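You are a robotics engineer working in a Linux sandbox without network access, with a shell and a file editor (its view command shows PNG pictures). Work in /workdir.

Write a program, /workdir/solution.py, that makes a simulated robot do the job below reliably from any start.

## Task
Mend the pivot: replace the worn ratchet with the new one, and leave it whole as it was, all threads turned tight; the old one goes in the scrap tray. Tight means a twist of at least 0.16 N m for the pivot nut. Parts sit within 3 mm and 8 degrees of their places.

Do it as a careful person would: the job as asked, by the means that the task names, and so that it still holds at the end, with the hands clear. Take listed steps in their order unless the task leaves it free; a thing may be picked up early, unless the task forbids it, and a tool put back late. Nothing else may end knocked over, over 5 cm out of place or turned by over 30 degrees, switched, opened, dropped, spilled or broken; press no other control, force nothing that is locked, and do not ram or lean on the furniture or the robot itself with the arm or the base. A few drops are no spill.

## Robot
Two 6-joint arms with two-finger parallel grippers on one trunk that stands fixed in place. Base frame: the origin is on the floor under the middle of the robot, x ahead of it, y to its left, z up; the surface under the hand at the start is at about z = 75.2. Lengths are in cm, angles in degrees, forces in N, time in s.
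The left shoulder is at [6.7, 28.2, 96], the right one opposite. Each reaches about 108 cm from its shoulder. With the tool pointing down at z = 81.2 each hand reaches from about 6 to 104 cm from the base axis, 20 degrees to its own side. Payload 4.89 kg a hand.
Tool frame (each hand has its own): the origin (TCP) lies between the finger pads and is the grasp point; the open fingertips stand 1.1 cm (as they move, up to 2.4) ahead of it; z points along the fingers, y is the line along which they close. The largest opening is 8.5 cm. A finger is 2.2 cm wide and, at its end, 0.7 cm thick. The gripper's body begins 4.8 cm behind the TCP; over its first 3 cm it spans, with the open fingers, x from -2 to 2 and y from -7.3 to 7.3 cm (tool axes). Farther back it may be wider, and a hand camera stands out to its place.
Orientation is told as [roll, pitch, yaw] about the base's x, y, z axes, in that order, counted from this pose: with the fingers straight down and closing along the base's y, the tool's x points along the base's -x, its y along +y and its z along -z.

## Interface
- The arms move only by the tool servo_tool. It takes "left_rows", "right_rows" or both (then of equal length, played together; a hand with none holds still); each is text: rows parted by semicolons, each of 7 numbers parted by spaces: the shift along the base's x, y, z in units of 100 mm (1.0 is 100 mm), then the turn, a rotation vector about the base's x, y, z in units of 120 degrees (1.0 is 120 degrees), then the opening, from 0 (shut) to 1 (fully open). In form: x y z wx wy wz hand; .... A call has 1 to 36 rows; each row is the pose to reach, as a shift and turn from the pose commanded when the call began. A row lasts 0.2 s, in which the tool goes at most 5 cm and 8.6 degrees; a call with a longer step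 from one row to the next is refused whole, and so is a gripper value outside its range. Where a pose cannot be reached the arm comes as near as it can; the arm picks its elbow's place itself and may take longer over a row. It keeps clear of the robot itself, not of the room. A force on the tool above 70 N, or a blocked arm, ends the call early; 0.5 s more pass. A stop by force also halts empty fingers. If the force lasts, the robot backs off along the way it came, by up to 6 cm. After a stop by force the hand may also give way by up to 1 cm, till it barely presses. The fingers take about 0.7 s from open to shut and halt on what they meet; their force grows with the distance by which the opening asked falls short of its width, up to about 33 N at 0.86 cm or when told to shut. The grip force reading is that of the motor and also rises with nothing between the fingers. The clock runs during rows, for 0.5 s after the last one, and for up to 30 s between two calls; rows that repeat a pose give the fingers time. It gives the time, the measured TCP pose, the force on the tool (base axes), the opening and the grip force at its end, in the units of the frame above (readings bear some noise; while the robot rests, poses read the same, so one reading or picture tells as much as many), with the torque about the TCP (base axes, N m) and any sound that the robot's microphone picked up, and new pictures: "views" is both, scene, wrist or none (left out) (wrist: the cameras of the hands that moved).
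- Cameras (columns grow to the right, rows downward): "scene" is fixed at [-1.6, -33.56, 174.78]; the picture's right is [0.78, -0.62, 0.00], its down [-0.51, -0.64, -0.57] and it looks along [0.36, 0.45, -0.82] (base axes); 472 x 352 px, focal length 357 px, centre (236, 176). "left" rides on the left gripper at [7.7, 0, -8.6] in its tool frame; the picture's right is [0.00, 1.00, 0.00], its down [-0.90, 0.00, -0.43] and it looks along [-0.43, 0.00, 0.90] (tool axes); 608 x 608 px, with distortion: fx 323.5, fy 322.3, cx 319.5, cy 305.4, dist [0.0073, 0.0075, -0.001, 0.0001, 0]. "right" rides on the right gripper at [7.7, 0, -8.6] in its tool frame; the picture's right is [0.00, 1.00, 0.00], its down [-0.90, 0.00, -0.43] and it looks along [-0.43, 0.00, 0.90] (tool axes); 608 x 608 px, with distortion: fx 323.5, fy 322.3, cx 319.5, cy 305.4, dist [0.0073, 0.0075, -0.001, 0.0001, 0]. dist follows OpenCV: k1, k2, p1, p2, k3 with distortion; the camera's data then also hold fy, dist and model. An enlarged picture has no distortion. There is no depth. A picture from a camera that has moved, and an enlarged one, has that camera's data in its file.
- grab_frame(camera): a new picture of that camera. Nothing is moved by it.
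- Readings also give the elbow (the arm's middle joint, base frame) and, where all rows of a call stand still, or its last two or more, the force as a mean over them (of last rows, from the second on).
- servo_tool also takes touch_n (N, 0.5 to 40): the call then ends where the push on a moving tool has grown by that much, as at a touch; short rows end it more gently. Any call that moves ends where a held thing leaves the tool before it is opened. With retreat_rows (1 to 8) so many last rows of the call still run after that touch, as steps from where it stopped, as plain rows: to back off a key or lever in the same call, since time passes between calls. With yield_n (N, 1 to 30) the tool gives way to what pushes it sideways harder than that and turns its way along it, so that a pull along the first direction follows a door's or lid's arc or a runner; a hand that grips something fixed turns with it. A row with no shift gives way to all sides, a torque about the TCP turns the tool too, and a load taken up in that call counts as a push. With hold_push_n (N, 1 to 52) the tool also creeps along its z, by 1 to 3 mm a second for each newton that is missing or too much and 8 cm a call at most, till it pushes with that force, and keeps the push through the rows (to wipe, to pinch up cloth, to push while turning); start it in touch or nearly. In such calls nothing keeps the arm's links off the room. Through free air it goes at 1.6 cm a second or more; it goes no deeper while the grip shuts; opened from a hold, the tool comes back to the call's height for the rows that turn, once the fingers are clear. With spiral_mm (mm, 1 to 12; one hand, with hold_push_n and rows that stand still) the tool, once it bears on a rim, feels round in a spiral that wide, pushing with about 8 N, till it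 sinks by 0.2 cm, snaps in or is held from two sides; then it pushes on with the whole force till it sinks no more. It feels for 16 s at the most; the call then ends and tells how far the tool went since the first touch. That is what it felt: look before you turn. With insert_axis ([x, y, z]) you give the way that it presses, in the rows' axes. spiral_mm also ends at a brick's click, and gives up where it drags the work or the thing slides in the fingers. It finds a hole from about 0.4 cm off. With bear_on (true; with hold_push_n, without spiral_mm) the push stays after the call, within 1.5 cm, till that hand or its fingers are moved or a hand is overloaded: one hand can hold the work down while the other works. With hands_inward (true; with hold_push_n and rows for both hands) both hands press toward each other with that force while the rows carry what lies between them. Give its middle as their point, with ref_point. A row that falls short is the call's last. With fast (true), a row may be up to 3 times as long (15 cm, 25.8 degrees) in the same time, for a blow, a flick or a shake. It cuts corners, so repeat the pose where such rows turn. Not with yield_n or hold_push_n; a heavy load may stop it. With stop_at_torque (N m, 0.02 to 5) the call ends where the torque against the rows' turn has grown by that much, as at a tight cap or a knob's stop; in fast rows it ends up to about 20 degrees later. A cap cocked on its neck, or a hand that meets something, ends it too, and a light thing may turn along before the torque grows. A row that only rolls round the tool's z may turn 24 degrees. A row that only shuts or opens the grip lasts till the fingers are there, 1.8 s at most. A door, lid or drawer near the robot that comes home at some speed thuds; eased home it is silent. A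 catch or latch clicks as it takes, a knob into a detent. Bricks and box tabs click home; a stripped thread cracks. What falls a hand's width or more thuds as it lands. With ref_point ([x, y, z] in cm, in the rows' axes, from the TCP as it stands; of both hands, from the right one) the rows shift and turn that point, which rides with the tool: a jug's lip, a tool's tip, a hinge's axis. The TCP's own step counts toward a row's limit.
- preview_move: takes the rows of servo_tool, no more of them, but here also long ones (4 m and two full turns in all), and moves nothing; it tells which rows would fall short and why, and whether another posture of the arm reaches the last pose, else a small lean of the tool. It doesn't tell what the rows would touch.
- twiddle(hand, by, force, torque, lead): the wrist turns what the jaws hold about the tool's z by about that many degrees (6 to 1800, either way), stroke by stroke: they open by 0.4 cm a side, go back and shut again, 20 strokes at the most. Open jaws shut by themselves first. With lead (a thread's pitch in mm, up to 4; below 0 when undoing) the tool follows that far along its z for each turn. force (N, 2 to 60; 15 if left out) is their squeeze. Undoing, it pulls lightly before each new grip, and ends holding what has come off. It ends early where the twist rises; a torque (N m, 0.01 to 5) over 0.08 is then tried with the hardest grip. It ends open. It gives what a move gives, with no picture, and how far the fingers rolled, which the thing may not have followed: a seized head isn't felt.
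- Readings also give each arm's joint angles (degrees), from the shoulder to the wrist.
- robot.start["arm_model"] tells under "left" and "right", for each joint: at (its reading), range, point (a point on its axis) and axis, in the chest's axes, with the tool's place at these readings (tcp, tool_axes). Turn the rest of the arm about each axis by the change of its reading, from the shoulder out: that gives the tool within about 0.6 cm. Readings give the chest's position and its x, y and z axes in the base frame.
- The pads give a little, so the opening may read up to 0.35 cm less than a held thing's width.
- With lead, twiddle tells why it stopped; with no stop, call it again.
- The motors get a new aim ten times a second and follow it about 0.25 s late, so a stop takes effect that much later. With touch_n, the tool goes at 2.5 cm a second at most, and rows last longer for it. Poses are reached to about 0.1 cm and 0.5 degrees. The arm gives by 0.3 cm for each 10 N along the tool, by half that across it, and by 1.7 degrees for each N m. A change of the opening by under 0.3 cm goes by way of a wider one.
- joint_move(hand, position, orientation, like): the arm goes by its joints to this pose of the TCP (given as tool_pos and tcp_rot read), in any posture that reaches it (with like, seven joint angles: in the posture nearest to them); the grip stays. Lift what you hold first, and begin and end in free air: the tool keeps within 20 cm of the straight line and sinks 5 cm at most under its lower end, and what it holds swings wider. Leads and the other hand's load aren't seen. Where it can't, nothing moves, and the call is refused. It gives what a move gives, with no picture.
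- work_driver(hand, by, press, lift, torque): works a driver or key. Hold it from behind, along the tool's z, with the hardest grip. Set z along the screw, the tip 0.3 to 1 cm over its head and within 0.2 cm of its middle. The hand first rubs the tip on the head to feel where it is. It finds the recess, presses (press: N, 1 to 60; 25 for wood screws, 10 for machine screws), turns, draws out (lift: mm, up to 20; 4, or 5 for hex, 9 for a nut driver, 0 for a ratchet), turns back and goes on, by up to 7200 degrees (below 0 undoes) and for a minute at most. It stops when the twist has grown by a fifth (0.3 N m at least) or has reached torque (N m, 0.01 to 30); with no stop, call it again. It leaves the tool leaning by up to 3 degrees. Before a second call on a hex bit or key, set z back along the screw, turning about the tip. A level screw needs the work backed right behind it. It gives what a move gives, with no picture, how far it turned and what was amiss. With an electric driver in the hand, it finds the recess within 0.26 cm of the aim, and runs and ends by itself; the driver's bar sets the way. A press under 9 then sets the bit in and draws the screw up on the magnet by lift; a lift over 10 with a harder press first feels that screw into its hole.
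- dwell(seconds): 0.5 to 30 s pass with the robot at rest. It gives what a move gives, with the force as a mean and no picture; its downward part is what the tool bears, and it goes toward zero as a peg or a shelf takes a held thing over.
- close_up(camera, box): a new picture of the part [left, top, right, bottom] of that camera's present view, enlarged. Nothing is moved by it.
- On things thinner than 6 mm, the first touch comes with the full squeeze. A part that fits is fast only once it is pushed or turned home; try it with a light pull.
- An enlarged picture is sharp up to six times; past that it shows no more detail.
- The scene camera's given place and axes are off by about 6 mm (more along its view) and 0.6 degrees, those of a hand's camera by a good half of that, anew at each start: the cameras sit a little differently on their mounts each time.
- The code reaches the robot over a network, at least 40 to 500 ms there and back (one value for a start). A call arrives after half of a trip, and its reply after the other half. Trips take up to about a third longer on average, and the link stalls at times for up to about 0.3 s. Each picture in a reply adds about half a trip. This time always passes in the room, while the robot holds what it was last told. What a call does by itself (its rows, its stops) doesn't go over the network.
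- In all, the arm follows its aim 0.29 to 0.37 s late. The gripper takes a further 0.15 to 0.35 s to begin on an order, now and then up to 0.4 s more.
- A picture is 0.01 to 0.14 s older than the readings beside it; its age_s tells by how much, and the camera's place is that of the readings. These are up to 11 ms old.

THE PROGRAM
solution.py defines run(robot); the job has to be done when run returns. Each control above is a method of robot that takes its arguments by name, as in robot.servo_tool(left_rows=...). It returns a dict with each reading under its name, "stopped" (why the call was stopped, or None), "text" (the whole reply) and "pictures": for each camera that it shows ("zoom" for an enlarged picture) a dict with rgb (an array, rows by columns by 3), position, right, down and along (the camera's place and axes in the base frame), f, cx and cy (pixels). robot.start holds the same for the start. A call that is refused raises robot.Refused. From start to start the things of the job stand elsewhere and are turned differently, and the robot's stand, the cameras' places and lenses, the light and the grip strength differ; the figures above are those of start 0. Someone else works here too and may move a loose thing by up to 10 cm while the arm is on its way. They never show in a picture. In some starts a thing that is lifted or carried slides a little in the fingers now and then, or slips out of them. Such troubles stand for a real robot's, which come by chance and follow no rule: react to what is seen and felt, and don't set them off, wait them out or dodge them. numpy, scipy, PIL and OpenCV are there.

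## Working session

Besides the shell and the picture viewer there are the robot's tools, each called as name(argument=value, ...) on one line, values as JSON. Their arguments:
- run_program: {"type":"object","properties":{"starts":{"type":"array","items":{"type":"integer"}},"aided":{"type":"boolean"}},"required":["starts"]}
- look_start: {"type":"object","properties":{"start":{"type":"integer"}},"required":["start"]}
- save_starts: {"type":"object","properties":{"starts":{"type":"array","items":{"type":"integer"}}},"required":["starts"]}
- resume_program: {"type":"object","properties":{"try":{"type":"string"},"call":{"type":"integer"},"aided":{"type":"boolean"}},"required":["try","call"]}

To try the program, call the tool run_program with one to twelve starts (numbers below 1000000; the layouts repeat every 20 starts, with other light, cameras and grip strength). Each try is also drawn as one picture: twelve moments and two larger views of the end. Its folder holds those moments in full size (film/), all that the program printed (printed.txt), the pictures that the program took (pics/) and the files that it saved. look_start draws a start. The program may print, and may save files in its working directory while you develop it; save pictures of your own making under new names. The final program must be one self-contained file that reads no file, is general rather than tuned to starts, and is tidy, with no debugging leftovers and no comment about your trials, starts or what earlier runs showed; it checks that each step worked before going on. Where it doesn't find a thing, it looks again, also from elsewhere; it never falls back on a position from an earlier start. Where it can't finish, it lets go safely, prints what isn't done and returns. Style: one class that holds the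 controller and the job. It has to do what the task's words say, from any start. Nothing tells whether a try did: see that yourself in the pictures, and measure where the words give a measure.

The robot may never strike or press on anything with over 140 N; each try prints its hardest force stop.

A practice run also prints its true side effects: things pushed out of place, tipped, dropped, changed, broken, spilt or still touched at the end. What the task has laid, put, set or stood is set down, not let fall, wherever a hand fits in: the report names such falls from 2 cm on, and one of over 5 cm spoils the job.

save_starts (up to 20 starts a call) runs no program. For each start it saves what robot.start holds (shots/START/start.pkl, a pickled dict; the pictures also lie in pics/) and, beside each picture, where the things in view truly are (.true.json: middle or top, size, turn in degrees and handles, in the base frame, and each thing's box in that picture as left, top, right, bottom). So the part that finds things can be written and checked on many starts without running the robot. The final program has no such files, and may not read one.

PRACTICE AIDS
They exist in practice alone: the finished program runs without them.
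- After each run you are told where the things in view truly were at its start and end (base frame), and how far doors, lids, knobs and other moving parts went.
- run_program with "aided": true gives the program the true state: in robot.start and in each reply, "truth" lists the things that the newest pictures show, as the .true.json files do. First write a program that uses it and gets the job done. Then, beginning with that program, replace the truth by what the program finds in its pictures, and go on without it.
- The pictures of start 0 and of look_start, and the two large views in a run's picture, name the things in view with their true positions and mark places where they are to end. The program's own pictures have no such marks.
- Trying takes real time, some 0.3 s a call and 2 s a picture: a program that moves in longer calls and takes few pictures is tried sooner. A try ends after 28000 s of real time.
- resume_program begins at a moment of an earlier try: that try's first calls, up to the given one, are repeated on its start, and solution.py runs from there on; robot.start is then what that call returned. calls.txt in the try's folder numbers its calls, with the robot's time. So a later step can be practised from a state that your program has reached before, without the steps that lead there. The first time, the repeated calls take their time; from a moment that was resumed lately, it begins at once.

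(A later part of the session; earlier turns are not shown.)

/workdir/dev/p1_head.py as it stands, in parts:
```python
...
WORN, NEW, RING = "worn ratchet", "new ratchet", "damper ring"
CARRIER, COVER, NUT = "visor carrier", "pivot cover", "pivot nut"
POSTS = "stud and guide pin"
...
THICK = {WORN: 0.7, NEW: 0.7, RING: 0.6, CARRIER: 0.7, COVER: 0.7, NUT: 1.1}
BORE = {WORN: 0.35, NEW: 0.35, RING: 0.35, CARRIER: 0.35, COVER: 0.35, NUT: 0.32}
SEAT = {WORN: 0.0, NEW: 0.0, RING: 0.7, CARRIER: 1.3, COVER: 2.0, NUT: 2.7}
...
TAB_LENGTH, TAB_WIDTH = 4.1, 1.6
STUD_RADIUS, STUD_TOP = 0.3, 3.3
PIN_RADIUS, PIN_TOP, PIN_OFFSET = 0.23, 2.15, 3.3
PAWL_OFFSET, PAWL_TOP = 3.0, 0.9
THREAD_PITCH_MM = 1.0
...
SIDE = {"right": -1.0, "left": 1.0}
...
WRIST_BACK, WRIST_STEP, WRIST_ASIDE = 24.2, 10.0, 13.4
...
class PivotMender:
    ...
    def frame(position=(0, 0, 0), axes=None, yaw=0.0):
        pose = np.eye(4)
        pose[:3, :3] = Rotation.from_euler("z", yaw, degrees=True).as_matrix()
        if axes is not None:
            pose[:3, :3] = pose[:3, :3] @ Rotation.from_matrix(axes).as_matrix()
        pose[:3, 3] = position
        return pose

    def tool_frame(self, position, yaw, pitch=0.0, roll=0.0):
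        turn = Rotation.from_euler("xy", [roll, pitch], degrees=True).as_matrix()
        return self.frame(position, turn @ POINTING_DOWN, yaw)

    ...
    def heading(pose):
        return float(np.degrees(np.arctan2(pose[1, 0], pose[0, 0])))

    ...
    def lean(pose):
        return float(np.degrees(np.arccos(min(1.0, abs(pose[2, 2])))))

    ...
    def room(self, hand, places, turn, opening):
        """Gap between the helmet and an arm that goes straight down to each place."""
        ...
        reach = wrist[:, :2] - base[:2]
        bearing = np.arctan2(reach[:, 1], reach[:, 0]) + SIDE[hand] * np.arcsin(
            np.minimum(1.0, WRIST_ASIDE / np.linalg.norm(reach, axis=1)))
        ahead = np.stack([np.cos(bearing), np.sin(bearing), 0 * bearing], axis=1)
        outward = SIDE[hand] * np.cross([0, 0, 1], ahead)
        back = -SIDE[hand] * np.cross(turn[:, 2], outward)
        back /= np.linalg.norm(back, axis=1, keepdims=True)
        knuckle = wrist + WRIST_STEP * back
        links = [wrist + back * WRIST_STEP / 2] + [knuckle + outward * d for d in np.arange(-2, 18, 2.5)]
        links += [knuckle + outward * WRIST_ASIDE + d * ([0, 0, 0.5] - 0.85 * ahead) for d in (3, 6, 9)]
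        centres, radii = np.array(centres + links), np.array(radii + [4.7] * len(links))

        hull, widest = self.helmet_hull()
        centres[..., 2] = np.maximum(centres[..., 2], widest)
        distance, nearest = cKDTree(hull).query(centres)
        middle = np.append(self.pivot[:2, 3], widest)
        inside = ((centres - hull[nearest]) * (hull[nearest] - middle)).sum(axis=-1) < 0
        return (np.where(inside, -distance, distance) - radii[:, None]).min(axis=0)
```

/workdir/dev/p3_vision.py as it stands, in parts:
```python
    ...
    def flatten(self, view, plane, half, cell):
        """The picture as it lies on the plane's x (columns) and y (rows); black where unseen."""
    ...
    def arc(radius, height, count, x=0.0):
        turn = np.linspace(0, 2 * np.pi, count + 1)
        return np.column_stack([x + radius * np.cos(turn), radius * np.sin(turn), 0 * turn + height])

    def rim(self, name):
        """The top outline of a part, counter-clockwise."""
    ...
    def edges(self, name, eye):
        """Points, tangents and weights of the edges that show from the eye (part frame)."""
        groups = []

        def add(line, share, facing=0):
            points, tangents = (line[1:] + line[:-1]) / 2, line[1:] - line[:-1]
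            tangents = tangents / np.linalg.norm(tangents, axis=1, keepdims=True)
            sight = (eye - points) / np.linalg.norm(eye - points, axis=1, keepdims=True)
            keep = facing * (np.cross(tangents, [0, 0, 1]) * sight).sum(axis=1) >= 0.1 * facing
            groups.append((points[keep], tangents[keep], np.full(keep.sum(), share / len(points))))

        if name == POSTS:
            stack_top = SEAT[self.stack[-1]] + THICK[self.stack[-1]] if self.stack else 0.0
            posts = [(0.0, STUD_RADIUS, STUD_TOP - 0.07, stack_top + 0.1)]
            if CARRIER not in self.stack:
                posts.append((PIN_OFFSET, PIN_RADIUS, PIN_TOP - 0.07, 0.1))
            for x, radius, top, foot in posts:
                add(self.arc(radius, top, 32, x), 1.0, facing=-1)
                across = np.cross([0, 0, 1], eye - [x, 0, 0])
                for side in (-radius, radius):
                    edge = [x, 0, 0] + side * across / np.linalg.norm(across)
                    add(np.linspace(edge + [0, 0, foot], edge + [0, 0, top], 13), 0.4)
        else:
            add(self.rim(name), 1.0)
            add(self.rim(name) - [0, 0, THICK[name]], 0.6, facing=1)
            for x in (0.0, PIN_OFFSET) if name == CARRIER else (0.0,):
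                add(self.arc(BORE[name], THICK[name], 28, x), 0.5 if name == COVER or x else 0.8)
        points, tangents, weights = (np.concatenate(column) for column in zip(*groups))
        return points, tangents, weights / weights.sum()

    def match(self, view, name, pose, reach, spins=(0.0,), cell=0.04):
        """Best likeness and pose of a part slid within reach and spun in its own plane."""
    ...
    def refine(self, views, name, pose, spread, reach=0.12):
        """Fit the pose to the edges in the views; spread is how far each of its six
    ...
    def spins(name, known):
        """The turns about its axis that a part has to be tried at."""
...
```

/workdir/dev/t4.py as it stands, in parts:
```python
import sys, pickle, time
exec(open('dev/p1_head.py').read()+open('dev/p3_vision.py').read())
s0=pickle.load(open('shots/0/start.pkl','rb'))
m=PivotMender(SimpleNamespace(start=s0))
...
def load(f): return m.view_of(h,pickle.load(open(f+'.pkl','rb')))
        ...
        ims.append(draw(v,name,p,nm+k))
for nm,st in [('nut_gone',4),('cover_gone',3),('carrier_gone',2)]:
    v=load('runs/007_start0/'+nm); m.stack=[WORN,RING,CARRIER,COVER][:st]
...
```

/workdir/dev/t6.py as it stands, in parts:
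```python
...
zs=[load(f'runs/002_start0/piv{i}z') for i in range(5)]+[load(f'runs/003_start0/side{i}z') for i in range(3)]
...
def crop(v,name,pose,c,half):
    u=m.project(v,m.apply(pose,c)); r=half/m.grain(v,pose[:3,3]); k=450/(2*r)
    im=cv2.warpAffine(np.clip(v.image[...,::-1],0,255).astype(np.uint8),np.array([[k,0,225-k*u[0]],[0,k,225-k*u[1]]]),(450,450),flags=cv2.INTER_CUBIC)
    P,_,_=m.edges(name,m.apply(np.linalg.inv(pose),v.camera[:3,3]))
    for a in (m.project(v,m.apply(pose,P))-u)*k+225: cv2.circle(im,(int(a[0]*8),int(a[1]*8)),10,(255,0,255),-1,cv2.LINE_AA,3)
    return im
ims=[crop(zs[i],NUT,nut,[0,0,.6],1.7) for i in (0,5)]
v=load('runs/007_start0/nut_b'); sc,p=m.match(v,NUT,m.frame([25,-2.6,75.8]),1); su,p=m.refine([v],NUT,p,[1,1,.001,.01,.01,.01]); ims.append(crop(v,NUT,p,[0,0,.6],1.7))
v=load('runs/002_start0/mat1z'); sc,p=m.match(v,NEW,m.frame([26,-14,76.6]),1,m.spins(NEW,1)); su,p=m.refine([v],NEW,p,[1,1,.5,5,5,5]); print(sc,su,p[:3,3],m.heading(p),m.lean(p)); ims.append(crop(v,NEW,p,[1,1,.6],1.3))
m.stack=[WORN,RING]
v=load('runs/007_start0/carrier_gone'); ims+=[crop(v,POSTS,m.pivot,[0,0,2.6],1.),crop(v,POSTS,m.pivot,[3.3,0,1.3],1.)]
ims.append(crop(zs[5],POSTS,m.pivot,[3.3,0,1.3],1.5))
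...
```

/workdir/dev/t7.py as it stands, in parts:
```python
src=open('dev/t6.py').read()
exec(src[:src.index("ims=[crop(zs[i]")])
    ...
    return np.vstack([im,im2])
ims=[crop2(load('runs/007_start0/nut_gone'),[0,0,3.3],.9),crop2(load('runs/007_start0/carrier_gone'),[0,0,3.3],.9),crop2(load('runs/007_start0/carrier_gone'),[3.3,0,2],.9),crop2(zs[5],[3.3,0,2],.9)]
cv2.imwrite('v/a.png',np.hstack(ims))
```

View /workdir/v/a.png

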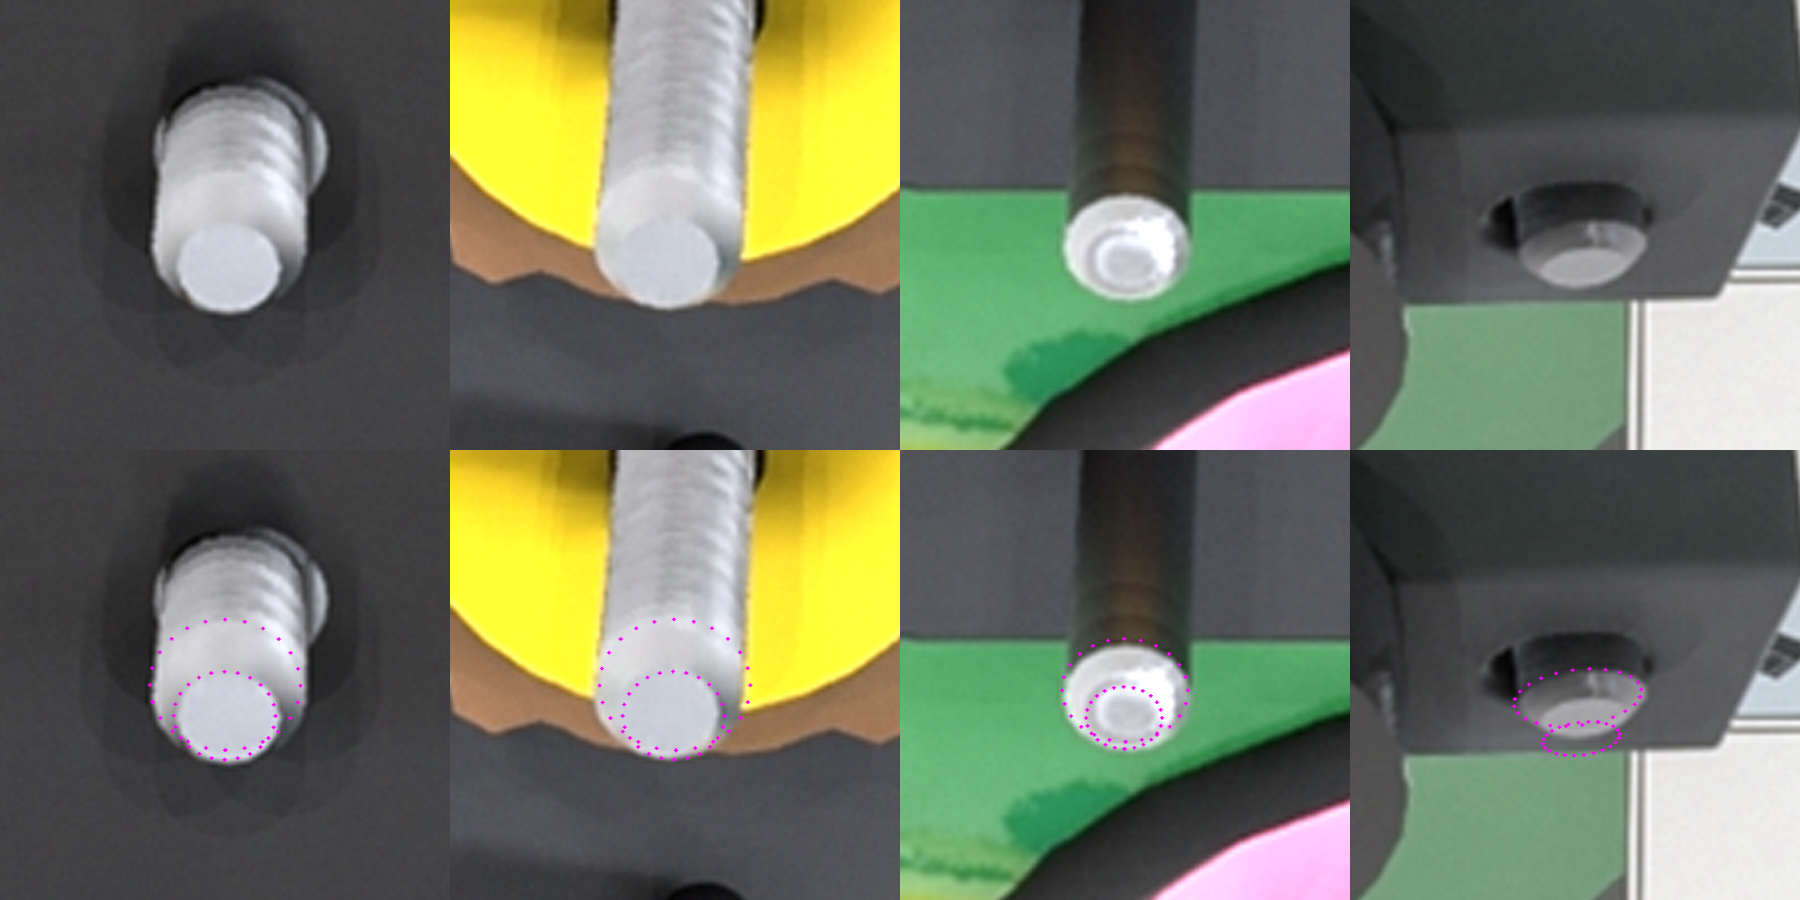

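```bash
cd /workdir; cut -c1-110 runs/004_start0/printed.txt | head -64; sed -n 1,200p runs/005_start0/printed.txt | cut -c1-420 | head -40
```

```text
a t=4.5 [42.84, 4.53, 110.7] [-0.1, 0.1, 0.0] F [0.0, 0.5, -0.8] T [-0.02, -0.01, 0.02] o 8.5 g 0.0 stop None
dw t=6.1 [42.87, 4.53, 110.67] [0.0, 0.0, 0.0] F [0.4, -0.2, 0.5] T [0.0, 0.03, 0.04] o 8.5 g 0.2 stop None
c t=7.1 [42.95, 4.46, 110.87] [0.0, 0.0, 0.0] F [0.0, -0.2, 0.0] T [0.0, -0.01, 0.03] o 8.5 g 0.0 stop None
c t=8.0 [42.8, 4.45, 110.89] [0.0, 0.0, 0.0] F [-0.1, -0.2, 0.6] T [0.03, -0.04, 0.01] o 8.5 g 0.1 stop None
c t=9.0 [42.95, 4.46, 110.9] [0.0, 0.0, 0.0] F [0.9, 0.5, 0.4] T [0.02, -0.02, 0.0] o 8.5 g 0.0 stop None
a t=10.5 [42.87, 4.48, 115.88] [0.0, 0.0, 0.0] F [0.5, 0.8, -0.4] T [0.03, 0.03, 0.0] o 8.5 g 0.0 stop None
dw t=12.0 [42.9, 4.48, 115.86] [0.0, 0.0, 0.0] F [-0.4, 0.6, 0.7] T [-0.02, -0.01, -0.01] o 8.5 g 0.0 stop Non
c t=13.0 [42.9, 4.48, 115.86] [0.0, 0.0, 0.0] F [0.9, 0.1, 0.6] T [0.0, 0.02, 0.01] o 8.5 g 0.0 stop None
c t=13.9 [42.98, 4.4, 115.88] [0.0, 0.0, 0.0] F [-0.6, 0.3, 0.6] T [-0.01, 0.03, -0.02] o 8.5 g 0.1 stop None
c t=14.9 [42.92, 4.47, 115.88] [0.0, 0.0, 0.0] F [0.6, 0.1, 0.2] T [0.02, 0.01, -0.04] o 8.5 g 0.1 stop None
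a t=17.4 [42.8, 4.49, 110.77] [0.0, 0.2, 45.0] F [0.0, -0.5, 0.0] T [0.01, 0.01, 0.02] o 8.5 g 0.0 stop None
dw t=19.0 [42.81, 4.49, 110.79] [0.0, 0.2, 45.0] F [0.1, -0.1, 0.4] T [0.0, -0.02, 0.01] o 8.5 g 0.0 stop None
c t=19.9 [42.87, 4.42, 110.9] [0.1, -0.3, 45.0] F [0.1, 0.8, 0.4] T [0.0, -0.02, 0.0] o 8.5 g 0.1 stop None
c t=20.9 [42.95, 4.5, 110.8] [0.0, 0.2, 45.0] F [-0.1, 0.2, 0.4] T [-0.01, 0.01, 0.02] o 8.5 g 0.0 stop None
c t=22.0 [42.87, 4.54, 110.9] [0.0, 0.2, 45.0] F [1.2, -0.1, 0.3] T [0.0, 0.0, 0.0] o 8.5 g 0.0 stop None
a t=24.5 [42.88, 4.4, 110.84] [0.1, -0.1, 89.8] F [-0.1, 0.9, 0.4] T [0.04, -0.01, 0.0] o 8.5 g 0.1 stop None
a t=26.1 [42.91, 2.75, 111.6] [-0.3, -20.1, 90.2] F [0.1, -0.8, -0.7] T [0.01, 0.03, -0.03] o 8.5 g 0.1 stop N
a t=28.4 [42.92, 6.19, 111.56] [-0.2, 19.9, 90.1] F [-0.8, -0.1, 0.2] T [0.0, 0.02, 0.02] o 8.5 g 0.1 stop Non
a t=31.1 [44.38, 3.06, 112.52] [20.2, -0.1, 45.0] F [0.0, -0.1, 0.6] T [0.01, 0.0, -0.02] o 8.5 g 0.1 stop Non
a t=34.1 [42.89, 6.47, 112.4] [-20.1, -0.1, -0.2] F [-0.6, 0.8, 0.9] T [0.01, 0.01, -0.01] o 8.5 g 0.1 stop No
a t=36.6 [42.87, 4.5, 110.96] [0.1, 0.0, -45.0] F [-0.2, -0.8, 1.0] T [0.01, -0.01, 0.01] o 8.5 g 0.2 stop Non
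a t=39.1 [42.92, 4.46, 110.83] [0.1, 0.0, -89.7] F [0.0, -0.6, 0.7] T [-0.02, 0.01, 0.01] o 8.5 g 0.1 stop Non
 t=45.0 [25.09, 2.06, 116.96] [-0.1, -0.1, -0.1] F [-0.4, 0.1, -1.1] T [0.03, 0.02, 0.02] o 8.5 g 0.0 stop Non
 t=47.1 [25.03, -2.0, 100.09] [-0.1, 0.1, -0.1] F [-0.4, -0.2, 0.3] T [-0.01, -0.02, 0.0] o 8.5 g 0.0 stop Non
 t=49.1 [24.92, 2.01, 84.93] [-0.2, 0.1, -0.1] F [0.1, -0.7, 0.3] T [0.01, 0.0, -0.04] o 8.5 g 0.0 stop None
up t=51.2 [24.91, 1.98, 78.99] [-0.1, 0.0, -0.1] F [0.6, 0.2, -0.6] T [0.01, 0.02, -0.01] o 8.5 g 0.0 stop Non
touch t=56.8 [25.13, 1.95, 76.87] [0.0, 0.0, -0.1] F [0.4, 0.3, -0.9] T [0.04, -0.01, -0.04] o 8.5 g 0.2 stop 
dw t=58.0 [25.12, 1.96, 76.88] [0.0, 0.0, -0.1] F [0.2, -1.1, 0.3] T [0.0, -0.04, 0.01] o 8.5 g 0.0 stop None
up t=59.8 [25.01, 2.0, 78.95] [0.0, 0.0, -0.1] F [0.2, -0.4, -0.4] T [-0.01, 0.03, 0.01] o 7.02 g 0.0 stop Non
touch t=64.2 [24.97, 1.99, 77.41] [0.0, 0.0, -0.1] F [-0.2, -0.2, 0.9] T [0.01, -0.01, 0.0] o 7.02 g 0.0 stop 
dw t=65.4 [24.97, 1.99, 77.41] [0.0, 0.0, -0.1] F [0.4, -0.2, 0.5] T [0.02, 0.0, -0.01] o 7.02 g 0.1 stop None
up t=67.2 [24.94, 1.96, 78.97] [0.0, 0.0, -0.1] F [0.0, 0.0, -0.2] T [0.02, 0.01, 0.03] o 6.04 g 0.0 stop None
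touch t=71.1 [25.08, 1.98, 77.69] [0.0, 0.0, -0.1] F [0.7, -0.5, 0.6] T [0.04, -0.01, 0.01] o 6.04 g 0.6 stop 
dw t=72.3 [25.08, 1.98, 77.69] [0.0, 0.0, -0.1] F [0.1, 0.0, 1.1] T [-0.02, 0.0, 0.0] o 6.0 g 0.0 stop None
up t=74.0 [24.97, 2.07, 78.97] [0.0, 0.0, 0.4] F [0.4, 0.5, 0.4] T [-0.01, 0.04, 0.0] o 5.05 g 0.1 stop None
touch t=77.6 [24.98, 2.07, 77.89] [0.0, 0.0, 0.4] F [0.5, 0.1, 0.4] T [-0.04, -0.02, -0.01] o 5.0 g 0.0 stop s
dw t=78.8 [24.97, 2.07, 77.89] [0.0, 0.0, 0.4] F [-0.6, -0.3, 0.4] T [0.0, 0.02, -0.02] o 5.04 g 0.1 stop None
up t=80.5 [24.97, 1.93, 79.0] [0.0, 0.0, -0.1] F [1.1, 0.0, -0.1] T [-0.01, -0.03, 0.02] o 4.02 g 0.0 stop Non
touch t=83.8 [24.96, 1.95, 78.04] [0.0, 0.0, -0.1] F [0.5, -0.2, 0.3] T [-0.01, 0.01, -0.03] o 4.02 g 0.1 stop
dw t=85.0 [24.96, 1.95, 78.04] [0.0, 0.0, -0.1] F [0.6, -0.7, 0.5] T [-0.01, 0.03, 0.02] o 4.02 g 0.1 stop Non
up t=86.8 [24.98, 1.95, 78.89] [0.0, 0.0, -0.1] F [-0.1, 0.1, 0.5] T [0.0, 0.01, 0.04] o 3.02 g 0.1 stop None
touch t=89.7 [25.09, 2.09, 78.14] [0.0, 0.0, -0.1] F [0.6, 1.2, 0.4] T [0.03, 0.01, -0.01] o 2.99 g 0.1 stop s
dw t=90.9 [25.09, 2.09, 78.14] [0.0, 0.0, -0.1] F [0.1, -0.2, 0.3] T [0.01, -0.02, -0.01] o 3.06 g 0.1 stop No
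up t=92.7 [24.87, 2.0, 78.98] [0.0, 0.0, -0.1] F [-0.2, -1.0, 0.2] T [-0.01, 0.01, 0.0] o 2.04 g 0.0 stop None
touch t=95.5 [24.94, 1.96, 78.2] [0.0, 0.0, -0.1] F [0.1, -0.1, 1.2] T [0.01, 0.01, -0.01] o 2.04 g 0.1 stop s
dw t=96.7 [24.94, 1.96, 78.2] [0.0, 0.0, -0.1] F [-1.0, 0.0, -0.9] T [0.03, -0.03, 0.01] o 2.04 g 0.1 stop Non
up t=98.5 [25.08, 1.96, 79.02] [0.0, 0.0, -0.1] F [-0.8, 0.7, 1.0] T [-0.03, -0.02, 0.0] o 0.0 g 25.2 stop Non
touch t=101.5 [25.05, 2.1, 78.19] [0.0, 0.0, -0.1] F [0.5, 0.1, 0.0] T [0.01, 0.0, -0.02] o 0.0 g 22.8 stop st
dw t=102.7 [25.06, 2.11, 78.19] [0.0, 0.0, -0.1] F [1.0, -0.5, 0.5] T [0.01, -0.03, 0.01] o 0.0 g 22.6 stop No
clock: 102.7
left_tool_pos: [40.0, 44.96, 122.06]
left_tcp_rot: [0.0, 0.0, 0.0]
left_ft_force: [0.6, 0.6, -0.3]
left_mean force: [-0.09, 0.2, -0.03]
left_wrist_torque: [-0.01, 0.02, 0.02]
left_opening: 8.52
left_grip_force: 0.0
left_joint angles: [-28.1, -22.5, 0.0, 96.2, 73.7, 90.0, -28.1]
left_elbow: [-7.77, 33.82, 135.12]
right_tool_pos: [25.06, 2.11, 78.19]
right_tcp_rot: [0.0, 0.0, -0.1]
right_ft_force: [1.0, -0.5, 0.5]
right_mean force: [-0.19, 0.13, 0.13]
right_wrist_torque: [0.01, -0.03, 0.01]
 t=7.1 [42.84, 4.57, 108.3] [0.0, 0.2, 90.0] F [-0.3, 0.3, 0.0] T [0.03, 0.04, -0.05] o 4.02 g 0.0 stop None
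grip t=9.2 [42.89, 4.57, 108.32] [-0.1, 0.1, 90.0] F [0.3, 0.7, 0.0] T [0.02, -0.03, 0.01] o 2.62 g 19.1 stop None
tw t=56.3 [42.93, 4.46, 108.43] [0.1, -0.3, 89.8] F [0.5, -0.4, 0.1] T [-0.02, 0.01, -0.01] o 3.88 g 0.0 stop None
clock: 56.3
left_tool_pos: [40.01, 44.98, 122.05]
left_tcp_rot: [0.0, 0.0, 0.0]
left_ft_force: [-0.1, 0.7, 0.5]
left_mean force: [0.25, 0.03, 0.13]
left_wrist_torque: [-0.02, -0.03, 0.0]
left_opening: 8.52
left_grip_force: 0.1
left_joint angles: [-28.1, -22.5, 0.0, 96.2, 73.7, 90.0, -28.1]
left_elbow: [-7.77, 33.82, 135.12]
right_tool_pos: [42.93, 4.46, 108.43]
right_tcp_rot: [0.1, -0.3, 89.8]
right_ft_force: [0.5, -0.4, 0.1]
right_mean force: [0.0, -0.13, -0.05]
right_wrist_torque: [-0.02, 0.01, -0.01]
right_opening: 3.88
right_grip_force: 0.0
right_joint angles: [38.3, 12.0, 0.0, 85.3, 97.4, 89.7, -51.5]
right_elbow: [12.57, -35.66, 137.64]
chest position: [-0.02, -0.01, 95.99]
chest axes: [[1.0, 0.0, 0.0], [0.0, 1.0, 0.0], [0.0, 0.0, 1.0]]
fingers rolled: -360.0
strokes: 5
   truth pivot nut [42.9, 4.5, 106.4] [2.6, 2.6, 1.1] -89.0 1 [105.8, 107.0]
   truth green helmet [43.2, 4.2, 91.9] [28.3, 25.9, 29.6] -90.0 1 [76.6, 107.1]
   truth pivot cover [42.9, 4.4, 105.4] [5.2, 5.2, 0.7] -89.0 1 [105.0, 105.9]
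tw t=92.7 [42.93, 4.45, 108.53] [0.3, -0.2, 89.4] F [0.0, -0.2, 0.5] T [-0.01, -0.02, 0.02] o 3.88 g 0.1 stop None
clock: 92.7
left_tool_pos: [40.01, 44.98, 122.05]
left_tcp_rot: [0.0, 0.0, 0.0]
left_ft_force: [-0.4, -0.2, -0.5]
left_mean force: [0.11, 0.18, -0.09]
left_wrist_torque: [0.03, 0.03, 0.0]
left_opening: 8.52
left_grip_force: 0.0
left_joint angles: [-28.1, -22.5, 0.0, 96.2, 73.7, 90.0, -28.1]
left_elbow: [-7.77, 33.82, 135.12]
```

```bash
cd /workdir; cat runs/006_start0/printed.txt | cut -c1-700 | head -30; cat dev/e4.py dev/e5.py; cat runs/006_start0/calls.txt
```

```text
 t=166.5 [42.86, 4.47, 108.65] [0.1, 0.0, 89.9] F [0.3, -0.1, -0.5] T [-0.01, 0.01, 0.01] o 3.88 g 0.0 stop None
tw t=202.8 [42.93, 4.45, 108.81] [-0.2, -0.6, 90.0] F [-0.9, 0.0, -0.2] T [0.03, 0.0, -0.02] o 3.88 g 0.0 stop None
['fingers rolled: -360.0', 'strokes: 4'] ['stopped', 'text', 'fingers rolled', 'strokes', 'truth', 'pictures']
   truth pivot nut [42.9, 4.5, 106.8] [2.6, 2.6, 1.1] -84.0 1 [106.2, 107.4]
tw t=237.7 [42.97, 4.53, 109.42] [-0.2, -0.6, 89.8] F [-0.8, 0.0, -0.8] T [0.02, 0.0, 0.02] o 2.59 g 33.1 stop it has come off its thread and is still held
['fingers rolled: -360.0', 'strokes: 4', 'stopped: it has come off its thread and is still held'] ['stopped', 'text', 'fingers rolled', 'strokes', 'truth', 'pictures']
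   truth pivot nut [43.0, 4.5, 107.4] [2.6, 2.6, 1.1] -81.0 1 [106.8, 108.0]
def run(robot):
    b = B(robot)
    P = np.array([42.89, 4.51, 106.85])
    b.go('left', [40, 45, 122])
    R = ori(0,0,90)
    b.go('right', P + [0,0,6], R, op=4.0)
    b.go('right', [P[0], P[1], 105.95 + tip(2.6)], R, step=1); b.show('right')
    b.go('right', op=2.0, hold=4); b.show('right', 'grip')
    p = b.snap('right', 'n0'); b.zoom_at('right', 'n0z', p, P, 90)
    for k in range(4):
        o = b.call('twiddle', hand='right', by=-360, lead=-1.0, force=20); b.show('right', 'tw')
        print(o['text'] if k == 0 else o['text'][:400])
        o = robot.grab_frame(camera='right'); tell(o, 'pivot nut', 'green helmet', 'pivot cover')
        b.zoom_at('right', 'n%dz' % (k+1), o['pictures']['right'], P, 90)
        if b.last['right_grip_force'] > 3: break
def run(robot):
    b = B(robot)
    P = np.array([42.89, 4.51, 106.85])
    R = ori(0,0,90)
    b.go('right', [P[0], P[1], 106.35 + tip(2.6)], R, step=1); b.show('right')
    for k in range(6):
        o = b.call('twiddle', hand='right', by=-360, lead=-1.0, force=20); b.show('right', 'tw')
        print([l for l in o['text'].split('\n') if not l.startswith(('left','right_','chest','clock'))], [k for k in o if not k.startswith(('left','right_','chest','clock'))])
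        o = robot.grab_frame(camera='right'); tell(o, 'pivot nut')
        b.zoom_at('right', 'n%dz' % (k+1), o['pictures']['right'], P, 90)
        if b.last['right_grip_force'] > 3: break
1 2.0 s servo_tool
2 5.3 s servo_tool
3 7.1 s servo_tool
4 9.4 s servo_tool
5 9.5 s grab_frame
6 9.7 s close_up
7 56.4 s twiddle
8 56.4 s grab_frame
9 56.6 s close_up
10 92.7 s twiddle
11 92.7 s grab_frame
12 92.9 s close_up
13 128.9 s twiddle
14 128.9 s grab_frame
15 129.1 s close_up
16 165.2 s twiddle
17 165.3 s grab_frame
18 165.4 s close_up
19 166.5 s servo_tool
20 202.8 s twiddle
21 202.9 s grab_frame
22 203.0 s close_up
23 237.7 s twiddle
24 237.8 s grab_frame
25 237.9 s close_up
```

```bash
cd /workdir; python3 - <<'E'
import re
s=open('dev/p1_head.py').read()
s=s.replace("""STUD_RADIUS, STUD_TOP = 0.3, 3.3
PIN_RADIUS, PIN_TOP, PIN_OFFSET = 0.23, 2.15, 3.3
""","""STUD_RADIUS, STUD_SHOULDER, STUD_TOP, STUD_TIP_RADIUS = 0.3, 3.38, 3.62, 0.19
PIN_RADIUS, PIN_TOP, PIN_OFFSET = 0.25, 2.1, 3.3
""")
s=s.replace("NUT: 0.32}","NUT: 0.33}")
s=s.replace("""        links = [wrist + back * WRIST_STEP / 2] + [knuckle + outward * d for d in np.arange(-2, 18, 2.5)]
        links += [knuckle + outward * WRIST_ASIDE + d * ([0, 0, 0.5] - 0.85 * ahead) for d in (3, 6, 9)]
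        centres, radii = np.array(centres + links), np.array(radii + [4.7] * len(links))
""","""        links = [wrist + back * WRIST_STEP / 2] + [knuckle + outward * d for d in np.arange(-2, 10, 2.5)]
        forearm = [knuckle + outward * WRIST_ASIDE + d * ([0, 0, 0.5] - 0.85 * ahead) for d in (0, 3, 6, 9)]
        centres = np.array(centres + links + forearm)
        radii = np.array(radii + [4.7] * len(links) + [7.2] * len(forearm))
""")
open('dev/p1_head.py','w').write(s)
s=open('dev/p3_vision.py').read()
old=s[s.index("        if name == POSTS:\n            stack_top"):s.index("        else:\n            add(self.rim(name), 1.0)")]
new='''        if name == POSTS:
            stack_top = SEAT[self.stack[-1]] + THICK[self.stack[-1]] if self.stack else 0.0
            posts = [(0.0, STUD_RADIUS, stack_top + 0.1, STUD_SHOULDER)]
            add(self.arc(STUD_TIP_RADIUS, STUD_TOP, 32), 0.4)
            add(self.arc(STUD_TIP_RADIUS, STUD_TOP, 32), 0.8, facing=-1)
            if CARRIER not in self.stack:
                posts.append((PIN_OFFSET, PIN_RADIUS, 0.1, PIN_TOP))
                add(self.arc(PIN_RADIUS, PIN_TOP, 32, PIN_OFFSET), 0.7)
            for x, radius, foot, top in posts:
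                across = np.cross([0, 0, 1], eye - [x, 0, 0])
                for side in (-radius, radius):
                    edge = [x, 0, 0] + side * across / np.linalg.norm(across)
                    add(np.linspace(edge + [0, 0, max(foot, top - 1.5)], edge + [0, 0, top], 13), 0.4)
'''
s=s.replace(old,new)
open('dev/p3_vision.py','w').write(s)
E
cat > dev/t8.py <<'E'
src=open('dev/t6.py').read()
exec(src[:src.index("ims=[crop(zs[i]")])
for P,y,o in [((25.2,9.5,80.25),0,5.2),((25,2,76.9),0,8.5),((25.2,3.1,78.15),0,3.2),((25.2,-1,77.9),0,6.2),((25.2,-2.5,78.15),0,3.2),((29,-13,85),0,2.6),((26,-14,84),0,8.5),((26,-14,79),90,5),((41.5,-15.5,78),90,3.6),((31.5,-14,78),90,3.6),((50.3,-15,78),90,3.6),((25.5,-10,78),90,3.6),((27,19.8,78.5),0,4),((27,19.8,78.5),90,4),((27,19.8,78.5),-90,4)]:
    print(P,y,[m.room(hh,np.array(P,float),m.tool_frame(P,y)[:3,:3],o) for hh in SIDE])
ims=[]
for nm,st in [('nut_gone',4),('cover_gone',3),('carrier_gone',2)]:
    v=load('runs/007_start0/'+nm); m.stack=[WORN,RING,CARRIER,COVER][:st]
    sc,p=m.match(v,POSTS,m.pivot,0.6); su,p=m.refine([v],POSTS,p,[1,1,.001,.01,.01,3 if st<3 else .01])
    print(nm,round(sc,2),round(su,2),(np.linalg.inv(m.pivot)@p)[:3,3],m.heading(p))
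v=load('runs/002_start0/mat1z')
import matplotlib
E
python3 dev/t8.py 2>&1 | tail -25
cat > dev/t9.py <<'E'
src=open('dev/t6.py').read()
exec(src[:src.index("ims=[crop(zs[i]")])
v=load('runs/002_start0/mat1z'); sc,p=m.match(v,NEW,m.frame([26,-14,76.6]),1,m.spins(NEW,1)); su,p=m.refine([v],NEW,p,[1,1,.01,.01,.01,5]); print(sc,su,p[:3,3],m.heading(p),m.lean(p))
f=m.flatten(v,p@m.frame((0,0,.7)),2.5,0.01)
g=f.mean(axis=2)
pol=cv2.warpPolar(g,(250,1440),(250,250),250,cv2.INTER_LINEAR)
r=150+np.argmin(np.diff(cv2.GaussianBlur(pol,(0,0),1.5)[:,150:230],axis=1),axis=1)+.5
F=np.abs(np.fft.rfft(r-r.mean())); print(np.argsort(-F)[:6], r.mean(), np.percentile(r,[2,10,50,90,98]))
n=int(np.argmax(F[8:])+8); print(n, np.round(np.median(r[:1440//n*n].reshape(n,-1),axis=0)[::3]))
im=np.clip(f[...,::-1],0,255).astype(np.uint8).copy()
for q in m.rim(NEW): cv2.circle(im,(int(q[0]*100+250),int(q[1]*100+250)),1,(255,0,255),-1)
cv2.imwrite('v/a.png',cv2.resize(im,None,fx=2,fy=2))
E
python3 dev/t9.py
```

```text
cover 0.6230572599286157 [ 42.864   4.337 105.032] [0.418 0.745]
nut 0.7176057678845462 [ 42.855   4.39  105.725] [0.927 1.321]
(25.2, 9.5, 80.25) 0 [array([-0.755]), array([0.848])]
(25, 2, 76.9) 0 [array([1.048]), array([0.103])]
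(25.2, 3.1, 78.15) 0 [array([0.847]), array([0.847])]
(25.2, -1, 77.9) 0 [array([0.849]), array([-1.566])]
(25.2, -2.5, 78.15) 0 [array([0.848]), array([-2.358])]
(29, -13, 85) 0 [array([-0.416]), array([-0.416])]
(26, -14, 84) 0 [array([2.262]), array([-0.206])]
(26, -14, 79) 90 [array([3.727]), array([-4.941])]
(41.5, -15.5, 78) 90 [array([1.25]), array([-7.51])]
(31.5, -14, 78) 90 [array([1.582]), array([-6.855])]
(50.3, -15, 78) 90 [array([2.262]), array([-5.033])]
(25.5, -10, 78) 90 [array([0.294]), array([-5.63])]
(27, 19.8, 78.5) 0 [array([-6.023]), array([0.848])]
(27, 19.8, 78.5) 90 [array([-6.023]), array([0.368])]
(27, 19.8, 78.5) -90 [array([-6.023]), array([1.125])]
nut_gone 1.01 0.95 [0.022 0.018 0.   ] 90.00272074466086
cover_gone 0.8 0.84 [ 0.001  0.03  -0.   ] 90.00272226873435
carrier_gone 0.84 0.79 [ 0.024 -0.017  0.   ] 90.57018859077952
Traceback (most recent call last):
  File "/workdir/dev/t8.py", line 11, in <module>
    import matplotlib
ModuleNotFoundError: No module named 'matplotlib'
cover 0.6230572599286157 [ 42.864   4.337 105.032] [0.418 0.745]
nut 0.7176057678845462 [ 42.855   4.39  105.725] [0.927 1.321]
0.5860028266906738 0.6801034011212743 [ 25.938 -14.066  76.6  ] -2.272569145228104 2.5670064528288854e-05
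[18 36 54  1 19  2] 193.62708333333333 [184.5 184.5 194.5 200.5 201.5]
18 [200. 200. 200. 200. 200. 200. 196. 194. 192. 190. 188. 186. 184. 184. 184. 184. 184. 186. 188. 190. 192. 196. 198. 200. 200. 200. 200.]
```

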